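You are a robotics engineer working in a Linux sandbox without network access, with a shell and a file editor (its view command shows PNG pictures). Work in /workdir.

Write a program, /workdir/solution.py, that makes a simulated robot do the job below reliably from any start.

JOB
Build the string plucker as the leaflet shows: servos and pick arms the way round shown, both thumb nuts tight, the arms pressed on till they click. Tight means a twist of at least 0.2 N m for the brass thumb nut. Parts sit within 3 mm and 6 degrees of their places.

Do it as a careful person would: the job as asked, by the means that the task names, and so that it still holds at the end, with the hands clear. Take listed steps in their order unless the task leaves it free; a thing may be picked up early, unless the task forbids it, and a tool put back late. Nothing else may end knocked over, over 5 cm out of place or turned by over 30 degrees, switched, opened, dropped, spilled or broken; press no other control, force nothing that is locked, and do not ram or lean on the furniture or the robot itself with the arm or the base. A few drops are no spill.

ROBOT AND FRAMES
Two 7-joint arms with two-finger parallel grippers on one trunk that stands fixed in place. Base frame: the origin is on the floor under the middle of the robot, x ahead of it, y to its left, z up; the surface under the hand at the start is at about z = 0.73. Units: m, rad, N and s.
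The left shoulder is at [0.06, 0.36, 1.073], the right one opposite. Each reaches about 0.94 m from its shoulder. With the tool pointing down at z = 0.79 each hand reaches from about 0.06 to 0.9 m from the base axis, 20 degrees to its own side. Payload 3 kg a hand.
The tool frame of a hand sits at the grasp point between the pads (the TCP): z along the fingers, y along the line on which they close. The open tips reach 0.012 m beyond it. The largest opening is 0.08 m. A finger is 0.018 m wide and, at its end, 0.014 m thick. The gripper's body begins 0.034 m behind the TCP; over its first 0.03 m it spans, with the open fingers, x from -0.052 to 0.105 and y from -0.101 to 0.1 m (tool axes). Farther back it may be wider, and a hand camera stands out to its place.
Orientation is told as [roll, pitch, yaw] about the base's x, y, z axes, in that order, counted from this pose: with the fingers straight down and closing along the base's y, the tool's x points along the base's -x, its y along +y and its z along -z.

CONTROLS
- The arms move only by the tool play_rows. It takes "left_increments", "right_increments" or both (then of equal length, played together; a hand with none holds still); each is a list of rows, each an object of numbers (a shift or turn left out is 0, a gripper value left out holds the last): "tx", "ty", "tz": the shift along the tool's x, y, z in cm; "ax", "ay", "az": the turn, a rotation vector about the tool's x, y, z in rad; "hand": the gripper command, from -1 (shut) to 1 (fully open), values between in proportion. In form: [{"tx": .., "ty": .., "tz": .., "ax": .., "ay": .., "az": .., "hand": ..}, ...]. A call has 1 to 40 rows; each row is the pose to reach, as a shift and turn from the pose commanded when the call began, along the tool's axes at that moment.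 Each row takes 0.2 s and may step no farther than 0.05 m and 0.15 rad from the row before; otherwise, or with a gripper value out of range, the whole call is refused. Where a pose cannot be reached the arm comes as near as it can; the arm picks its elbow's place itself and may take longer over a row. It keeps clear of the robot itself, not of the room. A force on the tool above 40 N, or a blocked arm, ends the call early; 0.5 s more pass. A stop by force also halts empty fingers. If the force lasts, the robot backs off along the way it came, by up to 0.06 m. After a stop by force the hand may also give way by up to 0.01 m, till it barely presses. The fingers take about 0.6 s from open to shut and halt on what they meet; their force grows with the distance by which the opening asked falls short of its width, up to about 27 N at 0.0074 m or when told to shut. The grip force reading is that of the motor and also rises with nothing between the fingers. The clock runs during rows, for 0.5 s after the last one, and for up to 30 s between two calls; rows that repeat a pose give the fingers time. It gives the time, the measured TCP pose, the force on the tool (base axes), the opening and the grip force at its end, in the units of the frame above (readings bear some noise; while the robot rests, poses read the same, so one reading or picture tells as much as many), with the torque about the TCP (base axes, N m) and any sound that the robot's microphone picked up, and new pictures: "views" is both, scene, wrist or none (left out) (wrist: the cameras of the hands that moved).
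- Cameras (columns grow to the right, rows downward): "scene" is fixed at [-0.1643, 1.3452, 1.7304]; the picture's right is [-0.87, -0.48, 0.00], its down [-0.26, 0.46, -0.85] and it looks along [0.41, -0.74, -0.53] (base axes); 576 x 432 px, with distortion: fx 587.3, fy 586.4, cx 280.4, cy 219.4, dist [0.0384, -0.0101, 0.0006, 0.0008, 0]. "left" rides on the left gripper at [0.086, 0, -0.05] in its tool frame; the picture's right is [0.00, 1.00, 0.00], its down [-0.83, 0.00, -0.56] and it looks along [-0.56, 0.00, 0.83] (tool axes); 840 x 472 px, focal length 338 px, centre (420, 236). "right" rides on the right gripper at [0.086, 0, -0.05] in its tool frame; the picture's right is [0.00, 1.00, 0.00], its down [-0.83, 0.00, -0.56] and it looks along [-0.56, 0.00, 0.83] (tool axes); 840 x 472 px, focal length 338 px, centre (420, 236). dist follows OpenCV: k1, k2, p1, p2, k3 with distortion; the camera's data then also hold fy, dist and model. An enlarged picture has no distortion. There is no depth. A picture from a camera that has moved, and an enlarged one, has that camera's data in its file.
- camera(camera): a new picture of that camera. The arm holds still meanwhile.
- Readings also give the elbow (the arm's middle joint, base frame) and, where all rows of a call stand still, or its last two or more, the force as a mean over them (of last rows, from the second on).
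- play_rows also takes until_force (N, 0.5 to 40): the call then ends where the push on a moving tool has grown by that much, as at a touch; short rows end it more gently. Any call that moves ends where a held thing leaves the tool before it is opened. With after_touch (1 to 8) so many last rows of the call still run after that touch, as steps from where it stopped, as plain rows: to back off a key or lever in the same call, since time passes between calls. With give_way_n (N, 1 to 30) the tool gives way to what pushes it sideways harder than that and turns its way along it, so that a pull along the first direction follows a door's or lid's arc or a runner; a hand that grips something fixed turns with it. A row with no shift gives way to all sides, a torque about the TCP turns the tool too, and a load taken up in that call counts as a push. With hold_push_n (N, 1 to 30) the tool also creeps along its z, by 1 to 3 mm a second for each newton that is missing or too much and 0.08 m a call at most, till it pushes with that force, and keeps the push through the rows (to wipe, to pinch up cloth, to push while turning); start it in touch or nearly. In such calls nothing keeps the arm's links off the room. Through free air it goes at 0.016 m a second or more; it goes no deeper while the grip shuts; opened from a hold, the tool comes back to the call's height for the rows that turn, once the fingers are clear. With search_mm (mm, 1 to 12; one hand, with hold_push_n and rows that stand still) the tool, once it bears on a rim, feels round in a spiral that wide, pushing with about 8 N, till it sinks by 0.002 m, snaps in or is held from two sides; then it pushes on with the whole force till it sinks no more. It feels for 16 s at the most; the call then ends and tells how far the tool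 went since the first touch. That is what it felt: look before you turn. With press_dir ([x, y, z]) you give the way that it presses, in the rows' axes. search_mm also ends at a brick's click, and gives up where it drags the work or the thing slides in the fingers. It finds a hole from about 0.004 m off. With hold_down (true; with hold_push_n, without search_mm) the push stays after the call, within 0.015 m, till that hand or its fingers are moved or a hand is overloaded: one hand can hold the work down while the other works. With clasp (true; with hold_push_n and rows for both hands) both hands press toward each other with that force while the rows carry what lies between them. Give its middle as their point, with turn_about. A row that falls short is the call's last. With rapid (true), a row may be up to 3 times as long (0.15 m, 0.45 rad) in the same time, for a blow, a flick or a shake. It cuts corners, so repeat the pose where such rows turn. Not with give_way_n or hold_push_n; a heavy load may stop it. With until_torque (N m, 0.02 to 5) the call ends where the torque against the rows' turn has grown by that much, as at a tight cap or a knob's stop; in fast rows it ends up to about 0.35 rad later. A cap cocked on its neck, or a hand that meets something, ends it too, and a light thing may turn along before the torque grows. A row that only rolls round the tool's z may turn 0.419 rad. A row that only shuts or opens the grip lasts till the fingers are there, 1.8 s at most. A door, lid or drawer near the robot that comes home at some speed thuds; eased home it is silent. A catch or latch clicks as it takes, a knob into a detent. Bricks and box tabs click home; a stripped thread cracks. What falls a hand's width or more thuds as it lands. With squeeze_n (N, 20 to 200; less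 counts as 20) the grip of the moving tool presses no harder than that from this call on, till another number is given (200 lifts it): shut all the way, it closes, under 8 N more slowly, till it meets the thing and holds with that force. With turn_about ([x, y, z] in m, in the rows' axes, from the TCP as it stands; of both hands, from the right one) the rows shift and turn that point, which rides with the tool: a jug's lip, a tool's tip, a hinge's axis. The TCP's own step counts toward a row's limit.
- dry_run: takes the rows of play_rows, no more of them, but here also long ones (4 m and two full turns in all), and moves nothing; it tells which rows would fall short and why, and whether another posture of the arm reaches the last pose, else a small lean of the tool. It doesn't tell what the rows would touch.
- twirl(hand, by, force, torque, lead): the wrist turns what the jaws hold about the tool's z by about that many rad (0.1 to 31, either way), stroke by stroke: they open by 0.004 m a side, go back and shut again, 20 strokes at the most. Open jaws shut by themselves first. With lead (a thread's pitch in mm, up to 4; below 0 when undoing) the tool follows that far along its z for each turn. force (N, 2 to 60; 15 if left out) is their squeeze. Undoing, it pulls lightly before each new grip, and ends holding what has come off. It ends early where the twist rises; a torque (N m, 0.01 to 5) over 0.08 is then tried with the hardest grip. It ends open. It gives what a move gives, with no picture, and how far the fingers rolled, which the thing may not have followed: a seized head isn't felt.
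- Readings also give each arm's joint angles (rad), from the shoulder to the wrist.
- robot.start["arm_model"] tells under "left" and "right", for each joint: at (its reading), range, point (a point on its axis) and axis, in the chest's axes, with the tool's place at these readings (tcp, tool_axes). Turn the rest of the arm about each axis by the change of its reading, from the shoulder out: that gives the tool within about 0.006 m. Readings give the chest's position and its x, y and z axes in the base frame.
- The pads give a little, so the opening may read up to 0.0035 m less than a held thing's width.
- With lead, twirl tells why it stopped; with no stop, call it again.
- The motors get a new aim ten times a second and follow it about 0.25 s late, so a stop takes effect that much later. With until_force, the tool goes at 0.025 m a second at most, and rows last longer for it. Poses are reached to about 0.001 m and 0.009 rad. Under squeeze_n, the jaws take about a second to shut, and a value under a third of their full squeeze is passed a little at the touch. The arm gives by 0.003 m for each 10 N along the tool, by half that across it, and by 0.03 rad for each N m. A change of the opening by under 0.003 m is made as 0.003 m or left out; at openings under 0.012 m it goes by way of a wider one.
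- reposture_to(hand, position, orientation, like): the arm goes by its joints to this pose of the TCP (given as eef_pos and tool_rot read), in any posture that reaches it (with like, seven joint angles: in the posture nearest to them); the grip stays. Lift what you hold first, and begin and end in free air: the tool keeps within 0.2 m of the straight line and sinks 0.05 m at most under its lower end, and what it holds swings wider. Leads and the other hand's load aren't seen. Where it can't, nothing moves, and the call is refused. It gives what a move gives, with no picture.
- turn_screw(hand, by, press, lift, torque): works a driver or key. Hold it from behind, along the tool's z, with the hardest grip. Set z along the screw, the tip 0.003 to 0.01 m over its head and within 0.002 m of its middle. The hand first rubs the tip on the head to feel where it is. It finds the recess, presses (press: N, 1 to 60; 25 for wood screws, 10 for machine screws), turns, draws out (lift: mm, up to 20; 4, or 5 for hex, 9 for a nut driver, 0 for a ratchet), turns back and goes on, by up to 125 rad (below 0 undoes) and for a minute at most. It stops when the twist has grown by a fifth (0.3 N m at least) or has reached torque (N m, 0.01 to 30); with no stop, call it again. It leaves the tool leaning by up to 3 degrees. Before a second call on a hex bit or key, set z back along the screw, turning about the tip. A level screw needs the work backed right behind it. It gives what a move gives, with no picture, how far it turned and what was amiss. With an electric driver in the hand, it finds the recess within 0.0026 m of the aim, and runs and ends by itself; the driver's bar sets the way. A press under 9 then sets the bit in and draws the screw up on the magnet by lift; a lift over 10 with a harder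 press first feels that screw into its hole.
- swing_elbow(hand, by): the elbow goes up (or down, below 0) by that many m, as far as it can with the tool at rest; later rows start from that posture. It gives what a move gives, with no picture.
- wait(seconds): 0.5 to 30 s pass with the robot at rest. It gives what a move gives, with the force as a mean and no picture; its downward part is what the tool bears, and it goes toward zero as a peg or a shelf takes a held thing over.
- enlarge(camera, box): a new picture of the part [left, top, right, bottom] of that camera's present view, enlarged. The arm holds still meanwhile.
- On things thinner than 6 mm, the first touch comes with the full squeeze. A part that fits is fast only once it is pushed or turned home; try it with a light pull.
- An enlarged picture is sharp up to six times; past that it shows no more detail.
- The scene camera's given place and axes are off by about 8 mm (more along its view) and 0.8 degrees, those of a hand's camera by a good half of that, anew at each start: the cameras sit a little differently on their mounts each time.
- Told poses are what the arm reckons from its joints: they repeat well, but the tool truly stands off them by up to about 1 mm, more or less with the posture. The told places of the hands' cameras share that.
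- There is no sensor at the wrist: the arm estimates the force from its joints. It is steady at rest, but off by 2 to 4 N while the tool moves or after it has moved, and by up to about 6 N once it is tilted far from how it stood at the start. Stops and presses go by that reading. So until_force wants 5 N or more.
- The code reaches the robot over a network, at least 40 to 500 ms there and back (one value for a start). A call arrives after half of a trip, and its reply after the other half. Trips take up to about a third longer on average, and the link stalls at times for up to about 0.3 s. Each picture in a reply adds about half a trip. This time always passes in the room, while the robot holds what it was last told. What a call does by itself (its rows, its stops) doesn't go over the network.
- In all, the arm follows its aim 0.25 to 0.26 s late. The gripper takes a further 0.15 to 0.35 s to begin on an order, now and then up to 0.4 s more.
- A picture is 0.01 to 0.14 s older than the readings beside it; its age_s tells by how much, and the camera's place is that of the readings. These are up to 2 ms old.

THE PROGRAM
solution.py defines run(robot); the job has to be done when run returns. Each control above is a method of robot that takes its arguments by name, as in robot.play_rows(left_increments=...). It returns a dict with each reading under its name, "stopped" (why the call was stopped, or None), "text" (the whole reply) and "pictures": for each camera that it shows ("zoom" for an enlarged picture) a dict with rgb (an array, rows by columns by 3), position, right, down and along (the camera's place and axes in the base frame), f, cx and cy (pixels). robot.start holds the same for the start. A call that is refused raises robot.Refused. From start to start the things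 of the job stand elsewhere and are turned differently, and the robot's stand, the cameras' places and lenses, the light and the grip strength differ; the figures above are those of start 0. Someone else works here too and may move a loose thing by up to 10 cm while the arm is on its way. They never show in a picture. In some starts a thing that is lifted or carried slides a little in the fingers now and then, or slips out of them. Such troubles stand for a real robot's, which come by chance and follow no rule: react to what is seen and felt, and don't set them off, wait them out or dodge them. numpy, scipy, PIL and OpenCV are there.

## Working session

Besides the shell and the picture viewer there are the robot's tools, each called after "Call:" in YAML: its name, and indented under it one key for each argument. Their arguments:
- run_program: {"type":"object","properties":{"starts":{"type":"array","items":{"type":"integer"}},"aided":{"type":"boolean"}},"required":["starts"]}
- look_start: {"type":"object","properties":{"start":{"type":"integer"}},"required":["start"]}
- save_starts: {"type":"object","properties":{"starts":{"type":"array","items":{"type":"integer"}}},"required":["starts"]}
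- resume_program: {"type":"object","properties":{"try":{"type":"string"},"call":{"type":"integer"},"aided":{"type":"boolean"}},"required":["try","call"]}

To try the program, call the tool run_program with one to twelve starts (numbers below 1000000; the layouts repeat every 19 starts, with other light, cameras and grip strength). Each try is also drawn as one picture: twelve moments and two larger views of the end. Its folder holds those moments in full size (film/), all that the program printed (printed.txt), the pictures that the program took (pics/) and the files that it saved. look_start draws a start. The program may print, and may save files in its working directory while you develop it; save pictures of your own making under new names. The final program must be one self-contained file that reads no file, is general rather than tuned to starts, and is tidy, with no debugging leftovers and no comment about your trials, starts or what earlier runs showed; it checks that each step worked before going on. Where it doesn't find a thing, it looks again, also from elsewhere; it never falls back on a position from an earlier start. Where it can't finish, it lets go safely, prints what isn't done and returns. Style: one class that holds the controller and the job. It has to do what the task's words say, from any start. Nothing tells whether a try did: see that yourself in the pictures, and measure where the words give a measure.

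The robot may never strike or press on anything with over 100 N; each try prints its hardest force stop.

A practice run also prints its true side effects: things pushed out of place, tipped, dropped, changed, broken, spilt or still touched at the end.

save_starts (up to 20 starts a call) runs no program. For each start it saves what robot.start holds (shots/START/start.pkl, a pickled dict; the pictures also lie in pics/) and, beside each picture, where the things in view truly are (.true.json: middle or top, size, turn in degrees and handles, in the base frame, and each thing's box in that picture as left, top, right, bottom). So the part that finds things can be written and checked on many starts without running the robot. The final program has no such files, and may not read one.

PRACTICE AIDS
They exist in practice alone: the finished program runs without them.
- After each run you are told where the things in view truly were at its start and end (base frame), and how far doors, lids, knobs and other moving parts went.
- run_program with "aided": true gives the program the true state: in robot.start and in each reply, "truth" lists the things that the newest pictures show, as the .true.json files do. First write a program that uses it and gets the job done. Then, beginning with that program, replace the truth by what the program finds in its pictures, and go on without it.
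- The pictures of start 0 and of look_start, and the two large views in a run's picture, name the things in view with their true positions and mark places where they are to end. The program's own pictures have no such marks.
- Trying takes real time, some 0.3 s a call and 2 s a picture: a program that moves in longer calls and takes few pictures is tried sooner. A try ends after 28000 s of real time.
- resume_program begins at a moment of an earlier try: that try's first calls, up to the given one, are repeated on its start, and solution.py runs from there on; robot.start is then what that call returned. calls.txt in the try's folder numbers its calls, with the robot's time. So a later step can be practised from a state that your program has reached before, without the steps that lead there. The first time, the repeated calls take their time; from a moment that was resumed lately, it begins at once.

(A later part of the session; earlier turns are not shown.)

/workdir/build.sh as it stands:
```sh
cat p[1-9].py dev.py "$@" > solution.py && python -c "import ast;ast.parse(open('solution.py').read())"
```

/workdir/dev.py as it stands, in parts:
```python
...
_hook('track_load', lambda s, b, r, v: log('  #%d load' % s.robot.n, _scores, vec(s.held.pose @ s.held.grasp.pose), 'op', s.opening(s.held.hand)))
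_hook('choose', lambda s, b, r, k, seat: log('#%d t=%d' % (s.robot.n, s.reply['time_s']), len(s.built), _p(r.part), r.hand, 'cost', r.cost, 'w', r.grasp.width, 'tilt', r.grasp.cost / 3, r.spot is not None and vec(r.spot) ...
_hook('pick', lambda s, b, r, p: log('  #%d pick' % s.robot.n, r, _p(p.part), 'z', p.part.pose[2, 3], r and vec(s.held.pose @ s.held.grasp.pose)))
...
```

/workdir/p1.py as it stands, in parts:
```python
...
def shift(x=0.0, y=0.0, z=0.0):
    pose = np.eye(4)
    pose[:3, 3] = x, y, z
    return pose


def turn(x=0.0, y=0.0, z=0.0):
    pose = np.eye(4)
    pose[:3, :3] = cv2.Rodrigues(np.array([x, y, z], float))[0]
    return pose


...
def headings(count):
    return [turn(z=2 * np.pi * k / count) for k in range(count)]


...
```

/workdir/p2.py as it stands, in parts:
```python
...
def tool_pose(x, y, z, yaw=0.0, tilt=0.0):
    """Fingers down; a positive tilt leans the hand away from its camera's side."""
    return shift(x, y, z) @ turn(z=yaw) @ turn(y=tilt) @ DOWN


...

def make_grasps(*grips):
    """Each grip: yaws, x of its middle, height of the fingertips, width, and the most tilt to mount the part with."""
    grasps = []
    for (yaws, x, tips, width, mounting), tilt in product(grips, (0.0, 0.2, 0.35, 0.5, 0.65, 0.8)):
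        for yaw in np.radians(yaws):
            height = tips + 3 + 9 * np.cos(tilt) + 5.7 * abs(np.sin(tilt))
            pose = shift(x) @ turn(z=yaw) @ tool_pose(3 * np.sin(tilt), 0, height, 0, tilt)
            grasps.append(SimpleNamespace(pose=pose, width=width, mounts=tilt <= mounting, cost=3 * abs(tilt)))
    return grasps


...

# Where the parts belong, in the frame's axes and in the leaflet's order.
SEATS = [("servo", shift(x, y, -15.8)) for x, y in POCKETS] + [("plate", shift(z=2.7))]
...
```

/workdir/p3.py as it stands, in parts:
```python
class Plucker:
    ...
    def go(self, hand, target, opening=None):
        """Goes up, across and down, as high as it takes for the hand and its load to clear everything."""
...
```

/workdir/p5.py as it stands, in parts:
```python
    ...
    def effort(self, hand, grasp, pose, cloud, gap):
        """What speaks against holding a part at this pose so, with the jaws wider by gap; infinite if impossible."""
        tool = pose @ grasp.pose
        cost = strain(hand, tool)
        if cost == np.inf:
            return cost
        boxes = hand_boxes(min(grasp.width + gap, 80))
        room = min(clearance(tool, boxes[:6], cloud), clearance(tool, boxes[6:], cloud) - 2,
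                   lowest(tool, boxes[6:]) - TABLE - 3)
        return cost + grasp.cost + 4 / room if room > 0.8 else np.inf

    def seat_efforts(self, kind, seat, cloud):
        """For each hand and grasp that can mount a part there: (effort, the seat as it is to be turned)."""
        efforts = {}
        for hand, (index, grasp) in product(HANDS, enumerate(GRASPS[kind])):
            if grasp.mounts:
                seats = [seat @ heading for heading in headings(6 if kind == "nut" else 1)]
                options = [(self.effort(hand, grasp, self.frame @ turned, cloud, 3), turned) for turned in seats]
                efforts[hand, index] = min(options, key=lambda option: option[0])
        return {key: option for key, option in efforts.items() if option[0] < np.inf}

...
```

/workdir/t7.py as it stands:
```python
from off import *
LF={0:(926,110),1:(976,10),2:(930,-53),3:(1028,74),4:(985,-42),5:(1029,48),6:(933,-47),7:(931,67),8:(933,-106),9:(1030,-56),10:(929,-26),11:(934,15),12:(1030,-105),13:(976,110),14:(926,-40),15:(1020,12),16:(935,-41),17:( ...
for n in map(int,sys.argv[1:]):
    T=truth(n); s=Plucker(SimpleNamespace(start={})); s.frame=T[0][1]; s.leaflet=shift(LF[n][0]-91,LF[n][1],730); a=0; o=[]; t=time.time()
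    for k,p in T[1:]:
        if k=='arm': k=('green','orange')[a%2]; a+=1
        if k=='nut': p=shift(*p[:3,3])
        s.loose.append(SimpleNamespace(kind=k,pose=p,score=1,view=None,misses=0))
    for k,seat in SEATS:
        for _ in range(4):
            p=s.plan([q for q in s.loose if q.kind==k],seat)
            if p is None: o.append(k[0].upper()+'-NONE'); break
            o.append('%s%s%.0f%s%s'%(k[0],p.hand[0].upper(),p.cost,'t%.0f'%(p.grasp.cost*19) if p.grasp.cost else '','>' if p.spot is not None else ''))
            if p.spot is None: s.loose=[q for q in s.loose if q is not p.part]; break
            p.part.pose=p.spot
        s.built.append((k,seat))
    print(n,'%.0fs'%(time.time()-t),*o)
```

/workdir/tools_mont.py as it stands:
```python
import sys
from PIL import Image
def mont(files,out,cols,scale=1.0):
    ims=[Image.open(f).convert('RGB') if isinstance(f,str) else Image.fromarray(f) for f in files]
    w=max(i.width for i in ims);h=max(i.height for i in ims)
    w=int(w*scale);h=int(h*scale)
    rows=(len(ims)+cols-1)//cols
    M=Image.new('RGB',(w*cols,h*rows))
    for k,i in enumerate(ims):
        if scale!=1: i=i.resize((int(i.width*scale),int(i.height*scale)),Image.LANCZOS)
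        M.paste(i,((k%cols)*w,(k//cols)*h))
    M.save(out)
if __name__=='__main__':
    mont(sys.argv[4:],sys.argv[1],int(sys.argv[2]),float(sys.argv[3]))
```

```bash
cd /workdir && python - <<'EOF'
s=open('p2.py').read()
i=s.index('def make_grasps'); j=s.index('# Where the parts belong')
s=s[:i]+'''def grasps(yaws, width, tips, x=0.0, backs=(0,), drop=None, cost=0.0):
    """Tool poses in a part's axes, with the fingertips at that height and the jaws closing on that width.

    backs are shifts toward the side that the hand leans to; drop, for grasps that a part can be mounted with,
    is how far over its seat the fingers have to let it go.
    """
    found = []
    for yaw, back, tilt in product(np.radians(yaws), backs, (0, 0.2, -0.2, 0.35, -0.4, 0.45, 0.55, -0.6, 0.65, 0.8)):
        height = tips + 3 + 9 * np.cos(tilt) + 5.7 * abs(np.sin(tilt))
        pose = shift(x) @ turn(z=yaw) @ tool_pose(2 * np.sin(tilt) - back * np.sign(tilt), 0, height, 0, tilt)
        if abs(tilt) > 0.3 or not back:
            found.append(SimpleNamespace(pose=pose, width=width, tilt=tilt, drop=drop,
                                         cost=cost + 4 * abs(tilt) + 1.5 * back / max(*backs, 1)))
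    return found


GRASPS = {"servo": grasps((90, 270), 32, 20.3, drop=0) + grasps((0, 180), 16, 18, backs=(0, 6)),
          "plate": (grasps((90, 270), 74, 5, backs=(0, 7, 14), drop=8.5)
                    + [grasp for x in (-33, 33) for grasp in grasps((90, 270), 8, 5, x, (0, 7, 14), 11.5, 2)
                       + grasps((0, 180), 48, 5, x, drop=0, cost=3)]),
          "nut": grasps(range(0, 360, 20), 26, 6, drop=0)}
GRASPS["green"] = GRASPS["orange"] = (grasps((0, 180), 14, 2.5, backs=(0, 2), drop=0)
                                      + grasps((90, 270), 38, 1.5, 12, (0, 2), cost=1)
                                      + grasps((25, 50, 130, 155, 205, 230, 310, 335), 14, 7, cost=1))

'''+s[j:]
open('p2.py','w').write(s)
s=open('p5.py').read()
s=s.replace('''            if grasp.mounts:
                seats = [seat @ heading for heading in headings(6 if kind == "nut" else 1)]
                options = [(self.effort(hand, grasp, self.frame @ turned, cloud, 3), turned) for turned in seats]
''','''            if grasp.drop is not None and abs(grasp.tilt) <= {"nut": 0, "plate": 0.8}.get(kind, 0.4):
                seats = [seat @ heading for heading in headings(6 if kind == "nut" else 1)]
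                options = [(self.effort(hand, grasp, self.frame @ shift(z=grasp.drop) @ turned, cloud, 3), turned)
                           for turned in seats]
''')
s=s.replace("return cost + grasp.cost + 4 / room if room > 0.8 else np.inf","return cost + grasp.cost + 6 / (room + 1) if room > 0.8 else np.inf")
open('p5.py','w').write(s)
EOF
sed -i 's/r.grasp.cost \/ 3/r.grasp.tilt/' dev.py; sed -i "s/'t%.0f'%(p.grasp.cost\*19) if p.grasp.cost else ''/'t%.0f\/%d'%(p.grasp.tilt*57,p.grasp.width) if p.grasp.cost else ''/" t7.py
export OPENBLAS_NUM_THREADS=1; (python t7.py 0 1 3 4 5 > /tmp/a0 &  python t7.py 9 12 13 15 17 > /tmp/a1; wait); sort -n /tmp/a0 /tmp/a1; sh build.sh
```

```text
0 10s sL1 sL1 sL1 sL1 sL1 sL1 pL5t11/74 nL1 nR1 gL4t11/14 gL7t20/14 gR6> gL2 oR4 oR4 oR7t-11/14> oL3
1 11s sL1 sL1 sL1 sL1 sL1 sL1 pL6t20/74 nR1 nR5> nL1 gR2 gR3 gR6> gL2 oR3 oR3 oR6t-11/14
3 18s sL1 sL1 sL1 sL5> sL1 sL6t20/32 sL13t-34/16> sL1 pL10t20/74 nR2 nL3 gL2 gL2 gR6> gL2 oR3 oR3 oR9t-11/14
4 9s sR1 sL1 sL1 sL2 sL1 sL1 pL9t20/74 nR1 nL1 gR2 gR2 gR6> gL2 oR2 oR2 oR8t11/14
5 16s sR1 sR4 sL6t-11/32> sR1 sL2 sL5t11/32 sL5> sR1 pL12t31/8 nL2 nR2 gR2 gL6> gR2 G-NONE oR2 oR5t11/14 oR9t20/14
9 16s sL1 sR3t-11/32 sR4 sL1 sL2 sL12t-34/32> sR1 P-NONE nL1 nR1 gL2 gR4 gR2 oR7> oL3 oR7t20/14 oR7t20/14
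12 14s sR3t-11/32 sR2 sR2 sL3 sL5t-23/32 sR6t20/32 pR12t26/8 nL9t20/26> nL3 nR1 gR3 gR2 gR2 oR5t-11/14 oR5t-11/14 oR4
13 15s sL1 sL1 sL1 sL3 sL3t-11/32 sL4t11/32 pL6t0/8 nL1 nR1 gL2 gR2 gR12t-23/14> gR4t-11/14 oR3 oR3 oR11t26/38> oR3
15 13s sL1 sL1 sR3 sL1 sL1 sL5 pR16t31/8> pR5t11/74 nL1 nR1 gL2 gL4 gR3 oL5 oR3 oR8t20/14
17 11s sL1 sL1 sL1 sL1 sL1 sL1 pL5t11/74 nL1 nR1 gL2 gL5 gL7t0/38> gL2 oL2 oL3 oR6> oL2
```

Call:
run_program:
  starts: [0]

```text
start 0: the program ran to its end; ended at 655 s after 202 calls; force stops 0; side effects: none; picture: runs/010_start0/film.png
truly, at the start (base frame, m): plucker frame middle [0.645, 0.105, 0.753], turned -83.0 degrees; clamp plate middle [0.775, 0.11, 0.737], turned -90.0 degrees; mini servo middle [0.516, 0.178, 0.749], turned -1.0 degrees; mini servo middle [0.511, 0.398, 0.749], turned 42.0 degrees; mini servo middle [0.439, 0.143, 0.749], turned 69.0 degrees; mini servo middle [0.782, 0.307, 0.749], turned -139.0 degrees; mini servo middle [0.6, 0.351, 0.749], turned 83.0 degrees; mini servo middle [0.678, 0.441, 0.749], turned 127.0 degrees; pick arm middle [0.529, -0.128, 0.743], turned 66.0 degrees; pick arm middle [0.704, -0.117, 0.743], turned 108.0 degrees; pick arm middle [0.61, -0.109, 0.743], turned -137.0 degrees; pick arm middle [0.795, -0.077, 0.743], turned 65.0 degrees; pick arm middle [0.44, 0.074, 0.743], turned 98.0 degrees; pick arm middle [0.781, -0.21, 0.743], turned -73.0 degrees; brass thumb nut middle [0.507, 0.082, 0.737], turned 149.0 degrees; brass thumb nut middle [0.67, -0.273, 0.737], turned -21.0 degrees
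truly, at the end (base frame, m): plucker frame middle [0.643, 0.105, 0.753], turned -82.0 degrees; clamp plate middle [0.644, 0.132, 0.773], turned 96.0 degrees; mini servo middle [0.609, 0.181, 0.758], turned -83.0 degrees; mini servo middle [0.641, 0.185, 0.758], turned -82.0 degrees; mini servo middle [0.629, 0.117, 0.758], turned -84.0 degrees; mini servo middle [0.648, 0.053, 0.758], turned -83.0 degrees; mini servo middle [0.679, 0.057, 0.758], turned -83.0 degrees; mini servo middle [0.66, 0.121, 0.758], turned -84.0 degrees; pick arm middle [0.529, -0.128, 0.743], turned 66.0 degrees; pick arm middle [0.704, -0.117, 0.743], turned 108.0 degrees; pick arm middle [0.61, -0.109, 0.743], turned -137.0 degrees; pick arm middle [0.44, 0.074, 0.743], turned 98.0 degrees; pick arm middle [0.781, -0.21, 0.743], turned -73.0 degrees; brass thumb nut middle [0.621, 0.232, 0.788], turned -104.0 degrees; brass thumb nut middle [0.67, -0.273, 0.737], turned -21.0 degrees; purple plug middle [0.583, 0.56, 0.735], turned 90.0 degrees
CRASH
```

```bash
cd /workdir && cut -c1-700 runs/010_start0/log.txt | sed 's/  */ /g' | sed 's/the force on the tool changed by as much.*now l[a-z ]*//' | head -120
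```

```text
 #18 frame [0.59, 0.85] [-2.04 2.87 0.52 -0.18 0.33 0.15]
 #23 frame [0.93, 0.93] [-0.24 -3.31 -1.09 -0.02 0.12 0.14]
bearings cpu 16.62 [644.25 118.3 754.89 -0.01 0.07 -82.85] [833.68 107.85 730.35 0.44 -0.2 0.27] [array([ 1.91, 2.54, 0.99, -0.2 , 0.27, -0.41]), array([ 0.79, -2.01, -2.39, -0.26, -0.04, -0. ])] p(773,124,-89)0.91 s(439,143,69)0.80 s(513,398,41)0.77 s(517,178,0)0.74 s(680,441,126)0.74 s(597,351,82)0.68 s(780,307,-140)0.77 n(505,81,0)0.96 g(439,60,97)0.90 g(776,-198,-74)0.79 o(617,-100,-136)0.95 o(522,-139,66)0.71 o(705,-128,107)0.77 g(788,-88,65)0.89 o(576,615,135)0.52 n(668,-273,0)0.88
#23 t=57 0 s(513,398,41)0.77 left cost 1.19 w 32 tilt 0 False cpu 18.03
 #29 pick True s(510,396,41)0.90 z 729.29 [ 0.44 0. -0.33 0.22 0.05 -0.3 ]
 #31 load [0.99, 0.99, 0.99] [ 0.61 0.08 -0.49 0.38 0.4 -0.25] op 31.2
 #31 frame [0.98, 0.98] [-0.12 0.27 0.22 0.07 -0.08 0.03]
 #34 enlarge None {'1.79 times; it has an f, cx and cy of its own': ''}
 #34 load [1.0, 1.0, 1.0] [ 0.66 0.08 -0.51 0.37 0.61 -0.17] op 31.2
 #34 frame [0.93, 0.93] [-0.25 -0.03 -0.13 -0.02 0.01 0.04]
 #37 lined [ 0.21 0. 17.28 -0.07 -0.23 0.06]
 #38 play_rows stopped in row 9 (left hand): {}
 servo at -0.12
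 #41 frame [0.95, 0.95] [ 0.21 0.05 -0.04 0.03 0.04 -0.06]
 check 0.98 [ 0.02 -1. -1.09 0.43 0.44 -0.72]
#41 t=98 1 s(676,440,127)0.88 left cost 1.04 w 32 tilt 0 False cpu 20.53
 #48 pick True s(675,440,126)0.90 z 729.39 [-0.01 0. -0.05 -0.05 -0.09 0.09]
 #50 load [0.96, 0.96, 0.96] [ 0.31 -0.08 -0.72 -0.25 0.38 -0.65] op 31.2
 #50 frame [0.85, 0.85] [ 0.36 -0.12 0.32 -0.15 0.06 -0.02]
 #53 enlarge None {'1.80 times; it has an f, cx and cy of its own': ''}
 #53 load [0.98, 0.98, 0.98] [ 0.43 -0.05 -0.77 -0.26 0.53 -0.53] op 31.2
 #53 frame [0.99, 0.99] [-0.05 -0.23 -0.47 0.11 -0.11 -0.09]
 #58 lined [ 0.31 0.16 17.28 -0.11 -0.16 0.1 ]
 #59 play_rows stopped in row 9 (left hand): {}
 servo at 0.18
 #62 frame [0.87, 0.88] [-0. 0.17 0.35 -0.14 0.12 0.12]
 check 0.9 [ 0.34 0.77 -0.64 -0.23 -0.55 -0.89]
#62 t=134 2 s(598,350,82)0.81 left cost 1.33 w 32 tilt 0 False cpu 22.95
 #68 pick True s(598,350,82)0.92 z 730.09 [ 0.29 -0. 0.05 -0.09 0.2 0.1 ]
 #70 load [0.94, 0.95, 0.94] [-0.39 0.04 -0.09 0.13 0.97 0.16] op 31.2
 #70 frame [0.94, 0.94] [-0.39 -0.12 -0.16 0.12 -0.03 -0.04]
 #73 enlarge None {'1.79 times; it has an f, cx and cy of its own': ''}
 #73 load [1.0, 1.0, 1.0] [-0.13 0.04 -0.24 0.14 0.95 0.04] op 31.2
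 #73 frame [0.94, 0.94] [ 0. -0.08 0.39 -0.05 -0.05 0.04]
 #78 lined [-0.05 -0.38 17.13 -0.09 -0.26 -0.2 ]
 servo at -0.17
 #82 frame [0.94, 0.94] [ 0.19 -0.04 -0.32 -0.04 -0.02 0.05]
 check 0.98 [-0.41 -0.52 -0.94 0.38 0.43 -0.84]
#82 t=170 3 s(517,178,0)0.74 left cost 1.33 w 32 tilt 0 False cpu 25.39
 #88 pick True s(514,176,0)0.89 z 729.49 [-0.47 -0. 0.53 -0.01 -0.23 0.24]
 #90 load [0.98, 0.98, 0.98] [-0.83 0.01 0.24 0.08 0.52 0.08] op 31.2
 #90 frame [0.89, 0.89] [-0.2 0.6 -0.02 0.06 0.14 -0.04]
 #93 enlarge None {'1.79 times; it has an f, cx and cy of its own': ''}
 #93 load [1.0, 1.0, 1.0] [-0.42 0.06 0.08 0.18 -0.08 0.03] op 31.2
 #93 frame [0.93, 0.93] [ 0.09 0.31 0.3 0.12 0. -0.05]
 #98 lined [-0.2 -0.23 17.56 0.27 0.12 -0.31]
 #99 play_rows stopped in row 4 (left hand): {}
 servo at 14.56
 #100 play_rows stopped in row 4 (left hand): it sank and bears again, or is held from two sides; the commanded pose is now th {'the left tool went since the first touch': [-0.0036, 0.0001, 0.0001]}
 felt -0.34
 #103 frame [0.86, 0.85] [-0.32 -2.04 -0.49 -0.22 -0.07 0.68]
 check 0.96 [-0.62 -0.91 -1.09 0.65 0.46 -0.85]
#103 t=209 4 s(436,141,69)0.80 left cost 1.12 w 32 tilt 0 False cpu 27.69
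 #109 pick True s(438,142,69)0.90 z 729.22 [-0.44 0. 0.29 -0.15 -0.16 0.26]
 #111 load [0.98, 0.98, 0.98] [-0.37 -0.07 -0.38 -0.5 0.76 0.2 ] op 31.2
 #111 frame [0.91, 0.91] [-0.24 -0.23 0.23 -0.04 0.05 -0.02]
 #114 enlarge None {'1.80 times; it has an f, cx and cy of its own': ''}
 #114 load [1.0, 1.0, 1.0] [-0.18 -0.05 -0.45 -0.43 0.44 0.21] op 31.2
 #114 frame [0.96, 0.96] [ 0.49 0.04 -0.03 -0.27 0.24 -0.29]
 #119 lined [-0.42 0.84 17.89 0.2 0.01 0.44]
 #120 play_rows stopped in row 10 (left hand): {}
 servo at -0.11
 #123 frame [0.9, 0.9] [-0.07 -0.11 0.03 0.29 -0.23 0.29]
 check 0.96 [-0.07 -0.59 -0.99 0.34 0.43 -0.4 ]
#123 t=247 5 s(780,306,40)0.70 left cost 1.32 w 32 tilt 0 False cpu 30.05
 #125 pick False s(781,306,-139)0.87 z 729.86 False
#125 t=254 5 s(781,306,-139)0.87 left cost 1.36 w 32 tilt 0 False cpu 30.59
 #131 pick True s(781,306,-139)0.88 z 729.78 [ 0.29 0. -0.16 -0.12 -0.02 -0.05]
 #133 load [0.95, 0.95, 0.95] [ 0.22 0. -0.31 -0.22 0.56 -0.26] op 31.2
 #133 frame [0.82, 0.81] [ 0.54 -0. 0.16 0.03 0.06 0.04]
 #136 enlarge None {'1.80 times; it has an f, cx and cy of its own': ''}
 #136 load [0.99, 0.99, 0.99] [ 0.33 -0.04 -0.37 -0.38 0.73 -0.4 ] op 31.2
 #136 frame [0.88, 0.88] [-0.26 0.71 -0.46 0.12 -0.06 -0.18]
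 #141 lined [ 0.34 -0.27 16.93 -0.27 0.11 -0.13]
 #142 play_rows stopped in row 9 (left hand): {}
 servo at 0.03
 #145 frame [0.82, 0.82] [-0.23 -0.61 0.23 -0.08 0.01 0.14]
 check 0.88 [ 0.27 -0.08 -0.01 -0.17 -0.31 -0.56]
#145 t=284 6 p(773,123,90)0.71 left cost 5.59 w 8 tilt 0 False cpu 33.58
 #153 pick True p(773,123,90)0.80 z 730.77 [-0.49 0. 0.18 -0.2 0.11 0.35]
 #155 load [0.76, 0.76, 0.77] [-1.07 0.03 -0.11 -0.29 0.14 0.02] op 7.4
 #155 frame [0.9, 0.9] [-0.3 0.08 0.33 -0.11 -0.07 0. ]
 #157 load [0.76, 0.76, 0.76] [-1.05 0.03 -0.12 -0.31 0.15 -0.01] op 7.4
 #157 frame [0.95, 0.95] [ 0.03 -0.1 0.05 -0.06 0.04 -0.03]
 #162 lined [ 0.23 -0.26 20.9 0.01 0.12 -0.14]
 #163 play_rows stopped in row 7 (left hand): {}
 plate at 13.56
 #164 play_rows stopped in row 4 (left hand): it sank and bears again, or is held from two sides; the commanded pose is now th {'the left tool went since the first touch': [-0.0004, -0.0019, -0.0057]}
 felt 8.63
 #168 frame [0.61, 0.61] [ 0.68 -0.23 -0.16 0.24 0.12 -0.06]
 check 0.29 [-0.64 -1.02 -2.1 -3.72 2.47 -2.13]
#168 t=330 7 n(506,82,0)0.95 left cost 1.1 w 26 tilt 0 False cpu 37.55
 #176 pick True n(506,81,0)0.97 z 730.2 [-0.12 0. -0.98 -0.19 -0. 0. ]
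 #178 load [0.96, 0.96, 0.96] [ 0.18 -0.02 -0.93 -0.26 -1.21 0. ] op 25.2
 #178 frame [0.61, 0.61] [-0.3 0.37 -0.39 -0.27 -0.27 -0.06]
 #181 enlarge None {'1.80 times; it has an f, cx and cy of its own': ''}
 #181 load [0.98, 0.98, 0.98] [ 0.28 -0.02 -1.01 -0.27 -0.92 0. ] op 25.2
 #181 frame [0.61, 0.61] [-0.05 0.13 -0.07 0.09 0.06 0.18]
 #186 lined [ 0.57 0.87 17.36 0.22 -0.12 -0.31]
 #187 play_rows stopped in row 3 (left hand): {}
 nut at 17.36
 #189 twirl None {'fingers rolled': 6.004, 'strokes': 4}
 twirl 19.55 [627.79 228.03 797.46 0.08 0.85 -66.71] 393.2 2, 0.007]
right_wrist_force: [1.6, -1.0, 1.0]
right_mean force: [1.69, -0.77, 0.83]
right_wrist_torque: [0.04, 0.34, -0.25]
right_opening: 0.08
right_gripper_force: 0.1
right_joint angles: [-0.339, -0.635, 0.124, 2.803, 0.091, 0.976, -0.298]
right_elbow: [-0.0509, -0.3098, 1.3758]
chest position: [-0.0002, 0.0001, 1.0728]
chest axes: [[1.0, 0.0, 0.0], [0.0, 1.0, 0.0], [0.0, 0.0, 1.0]]
fingers rolled: 6.004
strokes: 4
 #191 twirl None {'fingers rolled': 18.675, 'strokes': 7}
 twirl 25.99 [624.34 228.1 803.9 1.15 -1.06 122.5 ] 458.4 , 0.007]
right_wrist_force: [1.8, -0.6, 0.2]
right_mean force: [1.64, -0.63, 0.36]
right_wrist_torque: [0.12, 0.35, -0.35]
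right_opening: 0.08
```

```bash
cd /workdir && wc -l p*.py dev.py off.py && cat p1.py
```

```text
  396 p1.py
  113 p2.py
  150 p3.py
  189 p4.py
  184 p5.py
   78 p6.py
   20 pfit.py
   56 dev.py
   32 off.py
 1218 total
"""Builds the string plucker: six servos, the clamp plate, two thumb nuts, six pick arms.

Lengths are in mm and poses are 4 x 4 matrices in the base frame. Every thing has a model, which is
found in the hand cameras' pictures by its colours and then fitted to its edges.
"""
from itertools import product
from types import SimpleNamespace

import cv2
import numpy as np
from numpy.linalg import inv, norm
from scipy import ndimage
from scipy.optimize import least_squares
from scipy.spatial import ConvexHull, KDTree
from scipy.spatial.transform import Rotation

HANDS = {"left": 1, "right": -1}
TABLE = 730.0
UP = np.array([0.0, 0.0, 1.0])
# Hue, its leeway (both in degrees) and the least saturation.
HUES = {"red": (0, 10, 0.33), "orange": (22, 12, 0.33), "gold": (47, 13, 0.36), "green": (132, 22, 0.22),
        "blue": (217, 15, 0.28)}

# The frame's own axes: origin on the block's top amid the pockets, x toward its long end.
POCKETS = [(66.0 * i, 10.5 * i + 31.5 * j) for j in (0.5, -0.5) for i in (-1, 0, 1)]
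STUDS = (-112.0, 140.0)
BLOCK = 25.0


# ---------------------------------------------------------------- poses

def shift(x=0.0, y=0.0, z=0.0):
    pose = np.eye(4)
    pose[:3, 3] = x, y, z
    return pose


def turn(x=0.0, y=0.0, z=0.0):
    pose = np.eye(4)
    pose[:3, :3] = cv2.Rodrigues(np.array([x, y, z], float))[0]
    return pose


def from_vector(vector):
    return shift(*vector[:3]) @ turn(*vector[3:])


def to_vector(pose):
    return np.r_[pose[:3, 3], Rotation.from_matrix(pose[:3, :3]).as_rotvec()]


def carry(pose, points):
    return points @ pose[:3, :3].T + pose[:3, 3]


def unit(vectors):
    return vectors / np.maximum(norm(vectors, axis=-1, keepdims=True), 1e-9)


def wrap(angle):
    return (angle + np.pi) % (2 * np.pi) - np.pi


def headings(count):
    return [turn(z=2 * np.pi * k / count) for k in range(count)]


# ---------------------------------------------------------------- models

def oblong(x, y, length, width, z, radius=0.01):
    angles = np.add.outer(np.arange(4), np.linspace(0, 1, 4)).ravel() * np.pi / 2
    corners = np.repeat([(1, 1), (-1, 1), (-1, -1), (1, -1)], 4, axis=0) * [length / 2 - radius, width / 2 - radius]
    return np.c_[corners + radius * np.c_[np.cos(angles), np.sin(angles)] + [x, y], np.full(16, z)]


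def circle(x, radius, z, sides=24):
    angles = np.arange(sides) * 2 * np.pi / sides
    return np.c_[x + radius * np.cos(angles), radius * np.sin(angles), np.full(sides, z)]


def slab(x, y, length, width, bottom, top, radius=0.01, bevel=0.0):
    steps = [(bevel, 0), (0.3 * bevel, 0.3 * bevel), (0, bevel)] if bevel else [(0, 0)]
    return np.concatenate([oblong(x, y, length - 2 * inset, width - 2 * inset, z, max(radius - inset, 0.01))
                           for inset, rise in steps for z in (bottom + rise, top - rise)])


def lathe(x, *profile, sides=24):
    return np.concatenate([circle(x, radius, z, sides) for radius, z in profile])


def faces(solid):
    return np.unique(ConvexHull(solid).equations.round(4), axis=0)


def make_model(solids, loops=(), colour=None, paints=(), holes=(), pitch=0.7):
    """Convex solids, and loops of edges on their faces; its skin is kept as coloured points, too."""
    corners = np.concatenate(solids)
    axes = [np.linspace(low + 0.2, high - 0.2, int((high - low) / pitch) + 2)
            for low, high in zip(corners.min(0), corners.max(0))]
    grid = np.stack(np.meshgrid(*axes, [1.0], indexing="ij"), -1)[:, :, :, 0].astype(np.float32)

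    def within(group):
        return np.any([(grid @ faces(solid).T.astype(np.float32) < 0).all(-1) for solid in group], axis=0)

    filled = within(solids) & ~within(holes)
    skin = filled & ~ndimage.binary_erosion(filled)
    colours = np.full(filled.shape, colour or "", "U6")
    for name, solid in paints:
        colours[within([solid])] = name
    points = grid[skin][:, :3].astype(float)
    sparse = np.concatenate([corners, points])
    sparse = sparse[np.unique((sparse / 2.5).round(), axis=0, return_index=True)[1]]
    return SimpleNamespace(solids=solids, faces=[faces(solid) for solid in solids], loops=loops, pitch=pitch,
                           skin=points, colours=colours[skin], cloud=sparse, middle=points.mean(0))


def frame_model():
    solids = [slab(2, 0, 188, 80, -16.1, 0, 4), slab(14, -3, 286.2, 98.1, -22, -16.1, 6)]
    for x in STUDS:
        solids += [lathe(x, (6.9, -16.1), (6.9, 2.6), sides=6), lathe(x, (3, 2.6), (3, 19.6), (2, 20.6))]
    loops = [oblong(x, y, 32.8, 16.8, 0) for x, y in POCKETS]
    return make_model(solids, loops + [oblong(2, 0, 188, 80, 0, 4), oblong(14, -3, 286.2, 98.1, -16.1, 6)], pitch=3)


def plate_model():
    solids = [slab(2, 0, 192, 78, 0, 3.5, 4), slab(14, 0, 278, 28, 0, 3.5, 11)]
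    solids += [slab(x, 0, 8, 48, 2, 12.8, 0.8, 0.8) for x in (-33, 33)]
    loops = [oblong(x, y, 33.6, 17.6, 3.5) for x, y in POCKETS] + [circle(x, 3.5, 3.5) for x in STUDS]
    return make_model(solids, loops, "red", holes=[slab(x, y, 33.6, 17.6, -1, 5) for x, y in POCKETS], pitch=1.6)


def servo_model():
    band, shaft = slab(0, 0, 32.25, 16.25, 7.2, 14.8, 0.8), lathe(8, (2.92, 33), (2.92, 36.2), (1.64, 38))
    solids = [slab(0, 0, 32, 16, 0, 30, 1, 1), slab(0, 0, 43, 15, 16, 18.5, 0.4), band,
              lathe(8, (6.5, 29), (6.5, 32.3), (5.8, 33)), shaft]
    loops = [oblong(-7.5, 0, 16, 10, 30.05), oblong(0, 0, 32.25, 16.25, 14.8, 0.8)]
    return make_model(solids, loops, "dark", [("blue", band), ("blue", slab(-7.5, 0, 16, 10, 29, 31)), ("gold", shaft)])


def nut_model():
    solids = [lathe(0, (9, 0), (9, 5)), lathe(0, (12.8, 5), (12.8, 14.8))]
    return make_model(solids, [circle(0, 3, 14.8)], "gold", [("", lathe(0, (3, -1), (3, 16)))])


def arm_model(colour):
    profile = [(7.4, 6), (8.4, 9.6), (4.9, 19.65), (1.07, 25.75)]
    blade = np.array([(22.9 + side * half, y, z) for half, z in profile for side in (-1, 1) for y in (-0.7, 0.7)])
    solids = [lathe(0, (7, 0), (7, 12.2), (6.2, 13)), slab(15.5, 0, 31, 8, 0, 6, 0.8, 0.8), blade]
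    return make_model(solids, [circle(0, 6.2, 13)], colour, [("", blade)])


def leaflet_model():
    """It leans back by 30 degrees; the origin is the middle of its foot."""
    lean = turn(y=-np.pi / 3)
    panels = [oblong(73.5 + 133 * row, 135.4 * column, 133, 135.4, 0.2) for row in (0, 1) for column in (-1, 0, 1)]
    sheet = carry(lean, oblong(154, 0, 308, 423, 0))
    return make_model([np.r_[sheet, sheet + [14, 0, 0]]], [carry(lean, panel) for panel in panels], pitch=9)


def finger_model():
    """The finger on the tool's +y side when shut, a little larger than it is."""
    return make_model([slab(0, 7, 19.5, 15.5, -6.5, 12.3),
                       np.r_[oblong(0, 11, 20, 11, -5), oblong(0, 21, 23, 13, -24), oblong(0, 21, 24, 13, -40)]],
                      pitch=3)


MODELS = {"frame": frame_model(), "plate": plate_model(), "servo": servo_model(), "nut": nut_model(),
          "green": arm_model("green"), "orange": arm_model("orange"), "leaflet": leaflet_model(),
          "finger": finger_model()}
KEY_COLOURS = {"plate": "red", "servo": "blue", "nut": "gold", "green": "green", "orange": "orange"}


# ---------------------------------------------------------------- pictures

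def project(view, points):
    local = (points - view.pose[:3, 3]) @ view.pose[:3, :3]
    return local[..., :2] / np.maximum(local[..., 2:], 1.0) * view.focal + view.centre


def meet_plane(view, pixels, point, normal=UP):
    """Where the rays of these pixels meet the plane through that point."""
    flat = (np.asarray(pixels) - view.centre) / view.focal
    rays = flat @ view.pose[:3, :2].T + view.pose[:3, 2]
    return view.pose[:3, 3] + rays * ((point - view.pose[:3, 3]) @ normal / (rays @ normal))[..., None]


def in_picture(view, points, border=4):
    pixels = project(view, points)
    return ((pixels > border) & (pixels < np.array(view.image.shape[1::-1]) - 1 - border)).all(-1)


def hidden(view, points, bodies):
    """Which of the points lie behind one of the bodies, given as (kind, pose), or behind the fingers."""
    result = np.zeros(len(points), bool)
    for kind, pose in list(bodies) + view.fingers:
        local, eye = carry(inv(pose), points), carry(inv(pose), view.pose[:3, 3])
        for solid, planes in zip(MODELS[kind].solids, MODELS[kind].faces):
            middle = solid.mean(0)
            near = norm(np.cross(unit(local - eye), middle - eye), axis=1) < norm(solid - middle, axis=1).max()
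            near &= ~result
            height = local[near] @ planes[:, :3].T + planes[:, 3] + 0.05
            rate = (eye - local[near]) @ planes[:, :3].T
            crossing = -height / np.where(abs(rate) < 1e-9, 1e-9, rate)
            result[near] = (np.where(rate < 0, crossing, 0).max(1, initial=0)
                            < np.where(rate >= 0, crossing, 1).min(1, initial=1))
    return result


def outline(view, bodies, step, blockers=()):
    """Points on the edges that the bodies show to this view, and the edges' directions."""
    eye, rings = view.pose[:3, 3], []
    for kind, pose in bodies:
        for solid in MODELS[kind].solids:
            corners = carry(pose, solid)
            axis = unit(unit(corners - eye).mean(0))
            across = unit(np.cross(axis, [0.3, 0.5, 0.1]))
            local = (corners - eye) @ np.c_[across, np.cross(axis, across), axis]
            flat = (1000 * local[:, :2] / local[:, 2:]).astype(np.float32)
            rings.append(corners[cv2.convexHull(flat, returnPoints=False)[:, 0]])
        if pose[:3, 2] @ unit(eye - pose[:3, 3]) > 0.15:
            rings += [carry(pose, loop) for loop in MODELS[kind].loops]
    starts = np.concatenate(rings)
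    spans = np.concatenate([np.roll(ring, -1, 0) - ring for ring in rings])
    ends = np.cumsum(norm(spans, axis=1))
    along = np.arange(step / 2, ends[-1], step)
    index = np.searchsorted(ends, along)
    directions = unit(spans[index])
    points = starts[index] + spans[index] - directions * (ends[index] - along)[:, None]
    shown = ~hidden(view, points, list(bodies) + list(blockers))
    return points[shown], directions[shown]


def edges_near(view, points, directions, reach):
    """For each point: the way across its edge, its pixel size, and the offsets and strengths of edges seen there."""
    across = unit(np.cross(directions, points - view.pose[:3, 3]))
    pixels = project(view, points)
    along = unit(project(view, points + 0.1 * directions) - pixels)
    normal = along[:, ::-1] * [1, -1]
    gain = ((project(view, points + 0.1 * across) - pixels) * normal).sum(1) / 0.1
    normal, size = normal * np.sign(gain)[:, None], 1 / abs(gain)
    steps = np.arange(-np.ceil(reach / np.median(size)) - 3, np.ceil(reach / np.median(size)) + 3.5)
    line = pixels[:, None] + normal[:, None] * steps[:, None]
    profile = np.mean([cv2.remap(view.image, (line + side * along[:, None]).astype(np.float32), None,
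                                 cv2.INTER_LINEAR, borderMode=cv2.BORDER_REPLICATE) for side in (-2, -1, 0, 1, 2)], 0)
    slope = norm(profile[:, 2:] - profile[:, :-2], axis=2)
    before, peak, after = slope[:, :-2], slope[:, 1:-1], slope[:, 2:]
    offsets = steps[2:-2] + np.clip(0.5 * (before - after) / np.minimum(before - 2 * peak + after, -1e-6), -1, 1)
    contrast = peak / np.sqrt(profile[:, 2:-2].mean(2) + 10)
    strengths = np.where((peak > before) & (peak >= after) & (contrast > 0.35), contrast**2 / (contrast**2 + 4), 0)
    return across, size, offsets * size[:, None], strengths


def fit_edges(views, edges_of, pivot, spread, reach):
    """The small motion that lays edges on those of the pictures, the share of them that agree, and its certainty.

    edges_of(view, motion) gives the edges; spread is how far the motion may go along and about the pivot's axes.
    """
    vector, prior = np.zeros(6), np.diag(np.asarray(spread, float) ** -2)
    score, information = 0.0, prior
    for width in np.geomspace(reach / 2, 0.15, 5):
        motion, origin, found = pivot @ from_vector(vector) @ inv(pivot), vector.copy(), []
        for view in views:
            points, directions = edges_of(view, motion)
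            shown = in_picture(view, points)
            if shown.sum() >= 12:
                across, size, offsets, strengths = edges_near(view, points[shown], directions[shown], 2.5 * width)
                across, levers = across @ pivot[:3, :3], carry(inv(pivot), points[shown]) - vector[:3]
                found.append((np.c_[across, np.cross(levers, across)], size, offsets, strengths))
        if not found:
            return np.eye(4), 0.0, prior
        for _ in range(6):
            information, pull, agree = prior.copy(), -prior @ vector, []
            for jacobian, size, offsets, strengths in found:
                misses = offsets - (jacobian @ (vector - origin))[:, None]
                slack = np.hypot(width, 0.6 * size)
                weights = strengths * np.exp(-0.5 * (misses / slack[:, None]) ** 2)
                mass = weights.sum(1) + 1e-9
                trust = mass / (mass + 0.08) / (0.3 * slack + 0.7 * size + 0.15) ** 2
                information += jacobian.T @ (jacobian * trust[:, None])
                pull += jacobian.T @ (trust * (weights * misses).sum(1) / mass)
                agree.append(((strengths > 0.06) & (abs(misses) < np.hypot(0.35, 0.8 * size)[:, None])).any(1))
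            vector = vector + np.linalg.solve(information, pull)
        score = np.concatenate(agree).mean()
    return pivot @ from_vector(vector) @ inv(pivot), score, information


def fit_bodies(views, bodies, blockers, pivot, spread, reach):
    """fit_edges for bodies that move as one."""
    def edges_of(view, motion):
        step = max(MODELS[bodies[0][0]].pitch / 3, 3 * norm(pivot[:3, 3] - view.pose[:3, 3]) / view.focal)
        return outline(view, [(kind, motion @ pose) for kind, pose in bodies], step, blockers)

    return fit_edges(views, edges_of, pivot, spread, reach)


def colour_map(view, name):
    """How surely each pixel has this colour, from 0 to 1."""
    if name not in view.maps:
        hue, saturation, value = cv2.split(cv2.cvtColor((view.image + 3) / view.white, cv2.COLOR_RGB2HSV))
        if name == "dark":
            size = int(0.05 * view.focal) | 1
            ground = cv2.morphologyEx(cv2.blur(value, (4, 4))[::4, ::4], cv2.MORPH_CLOSE, np.ones((size, size)))
            ground = cv2.resize(ground, value.shape[::-1])
            view.maps[name] = np.clip((0.75 - value / ground) / 0.25, 0, 1) * (1 - colour_map(view, "blue"))
        else:
            middle, leeway, least = HUES[name]
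            off = abs((hue - middle + 180) % 360 - 180)
            view.maps[name] = np.clip((leeway - off) / 5 + 0.5, 0, 1) * np.clip(1.5 * saturation / least - 1, 0, 1)
    return view.maps[name]


def match_colours(view, kind, poses, reach, normal=UP, blockers=None):
    """Slides each pose along the plane to where the model's colours fit best; (score, pose), the best first."""
    model = MODELS[kind]
    middle = carry(poses[0], model.middle)
    axis = unit(middle - view.pose[:3, 3])
    across = unit(np.cross(view.pose[:3, 1], axis))
    cell = 1.5 * model.pitch
    half, spare = int(1.3 * norm(model.skin - model.middle, axis=1).max() / cell) + 4, int(reach / cell)
    facing = SimpleNamespace(pose=view.pose.copy(), focal=norm(middle - view.pose[:3, 3]) / cell, centre=half)
    facing.pose[:3, :3] = np.c_[across, np.cross(axis, across), axis]
    ticks = np.arange(-spare, 2 * half + spare + 1)
    source = project(view, meet_plane(facing, np.stack(np.meshgrid(ticks, ticks), -1), middle, axis))
    names, labels = np.unique(model.colours, return_inverse=True)
    maps = {label: cv2.remap(colour_map(view, name), source.astype(np.float32), None, cv2.INTER_LINEAR)
            for label, name in enumerate(names) if name}
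    results = []
    for pose in poses:
        points = carry(pose, model.skin)
        order = np.argsort(-points @ axis)
        columns, rows = np.clip(project(facing, points[order]).round().astype(int), 0, 2 * half).T
        front = np.full((2 * half + 1,) * 2, -1)
        front[rows, columns] = order
        body = front >= 0
        around = cv2.dilate(body.astype(np.float32), np.ones((7, 7)))
        if blockers is not None:
            around[body] = ~hidden(view, points[front[body]], blockers)
        total, weight = 0.0, 1e-9
        for label, seen in maps.items():
            patch = (body & (labels[front] == label)) * around
            area = patch.sum() + 1
            total = total + cv2.matchTemplate(seen, 1.7 * patch - 0.7 * around, cv2.TM_CCORR) / area**0.5
            weight += area**0.5
        _, score, _, place = cv2.minMaxLoc(total / weight)
        centre = carry(pose, model.middle)
        moved = meet_plane(facing, project(facing, centre) + place - spare, centre, normal)
        results.append((score, shift(*(moved - centre)) @ pose))
    return sorted(results, key=lambda result: -result[0])


def colour_spots(view, kind, height):
    """The places, at that height, of the patches that have this kind's colour."""
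    mask = (colour_map(view, KEY_COLOURS[kind]) > 0.5).astype(np.uint8)
    _, _, stats, centres = cv2.connectedComponentsWithStats(cv2.morphologyEx(mask, cv2.MORPH_CLOSE, np.ones((3, 3))))
    least, most = (1500, 25000) if kind == "plate" else (25, 1500)
    spots = []
    for index in 1 + np.argsort(-stats[1:, cv2.CC_STAT_AREA]):
        spot = meet_plane(view, centres[index], height * UP)
        depth = (spot - view.pose[:3, 3]) @ view.pose[:3, 2]
        area = stats[index, cv2.CC_STAT_AREA] * (depth / view.focal) ** 2
        if 0 < depth < 600 and least < area < most and all(norm(spot - other) > 14 for other in spots):
            spots.append(spot)
    return spots


def edge_maps(view):
    """For eight directions: how clearly an edge of that direction passes near each pixel."""
    if "edges" not in view.maps:
        grey = cv2.GaussianBlur(np.sqrt(view.image.mean(2) + 10), (0, 0), 0.8)
        dx, dy = cv2.Sobel(grey, cv2.CV_32F, 1, 0), cv2.Sobel(grey, cv2.CV_32F, 0, 1)
        power = dx**2 + dy**2
        strength, angle = power / (power + 0.3 + 8 * np.median(power)), np.arctan2(dx, -dy)
        maps = np.array([cv2.dilate(strength * np.cos(angle - k * np.pi / 8) ** 16, np.ones((5, 5))) for k in range(8)])
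        view.maps["edges"] = np.pad(ndimage.uniform_filter(maps, (1, 3, 3))[:, 1:-1, 1:-1], ((0, 0), (1, 1), (1, 1)))
    return view.maps["edges"]


def match_edges(view, bodies, motions, reach, step):
    """Slides each motion of the bodies over the table to where their edges fit best; (score, motion), best first."""
    ticks = np.arange(-reach, reach + 1, 5.0)
    slides = np.array(list(product(ticks, ticks, [0.0])))
    maps, results = edge_maps(view), []
    _, height, width = maps.shape
    lens = view.pose[:3, :3] @ [[view.focal, 0, 0], [0, view.focal, 0], [*view.centre + 0.5, 1]]
    for motion in motions:
        points, directions = outline(view, [(kind, motion @ pose) for kind, pose in bodies], step)
        dx, dy = (project(view, points + directions) - project(view, points)).T
        layers = (np.arctan2(dy, dx) * 8 / np.pi).round().astype(np.int32) % 8
        u, v, w = np.float32((points - view.pose[:3, 3]) @ lens).T[:, :, None] + np.float32(slides @ lens).T[:, None]
        w = np.maximum(w, 1)
        rows, columns = np.clip(v / w, 0, height - 1).astype(np.int32), np.clip(u / w, 0, width - 1).astype(np.int32)
        votes = maps.take((layers[:, None] * height + rows) * width + columns).sum(0)
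        results.append((votes.max() / max(len(points), 1), shift(*slides[votes.argmax()]) @ motion))
    return sorted(results, key=lambda result: -result[0])
```

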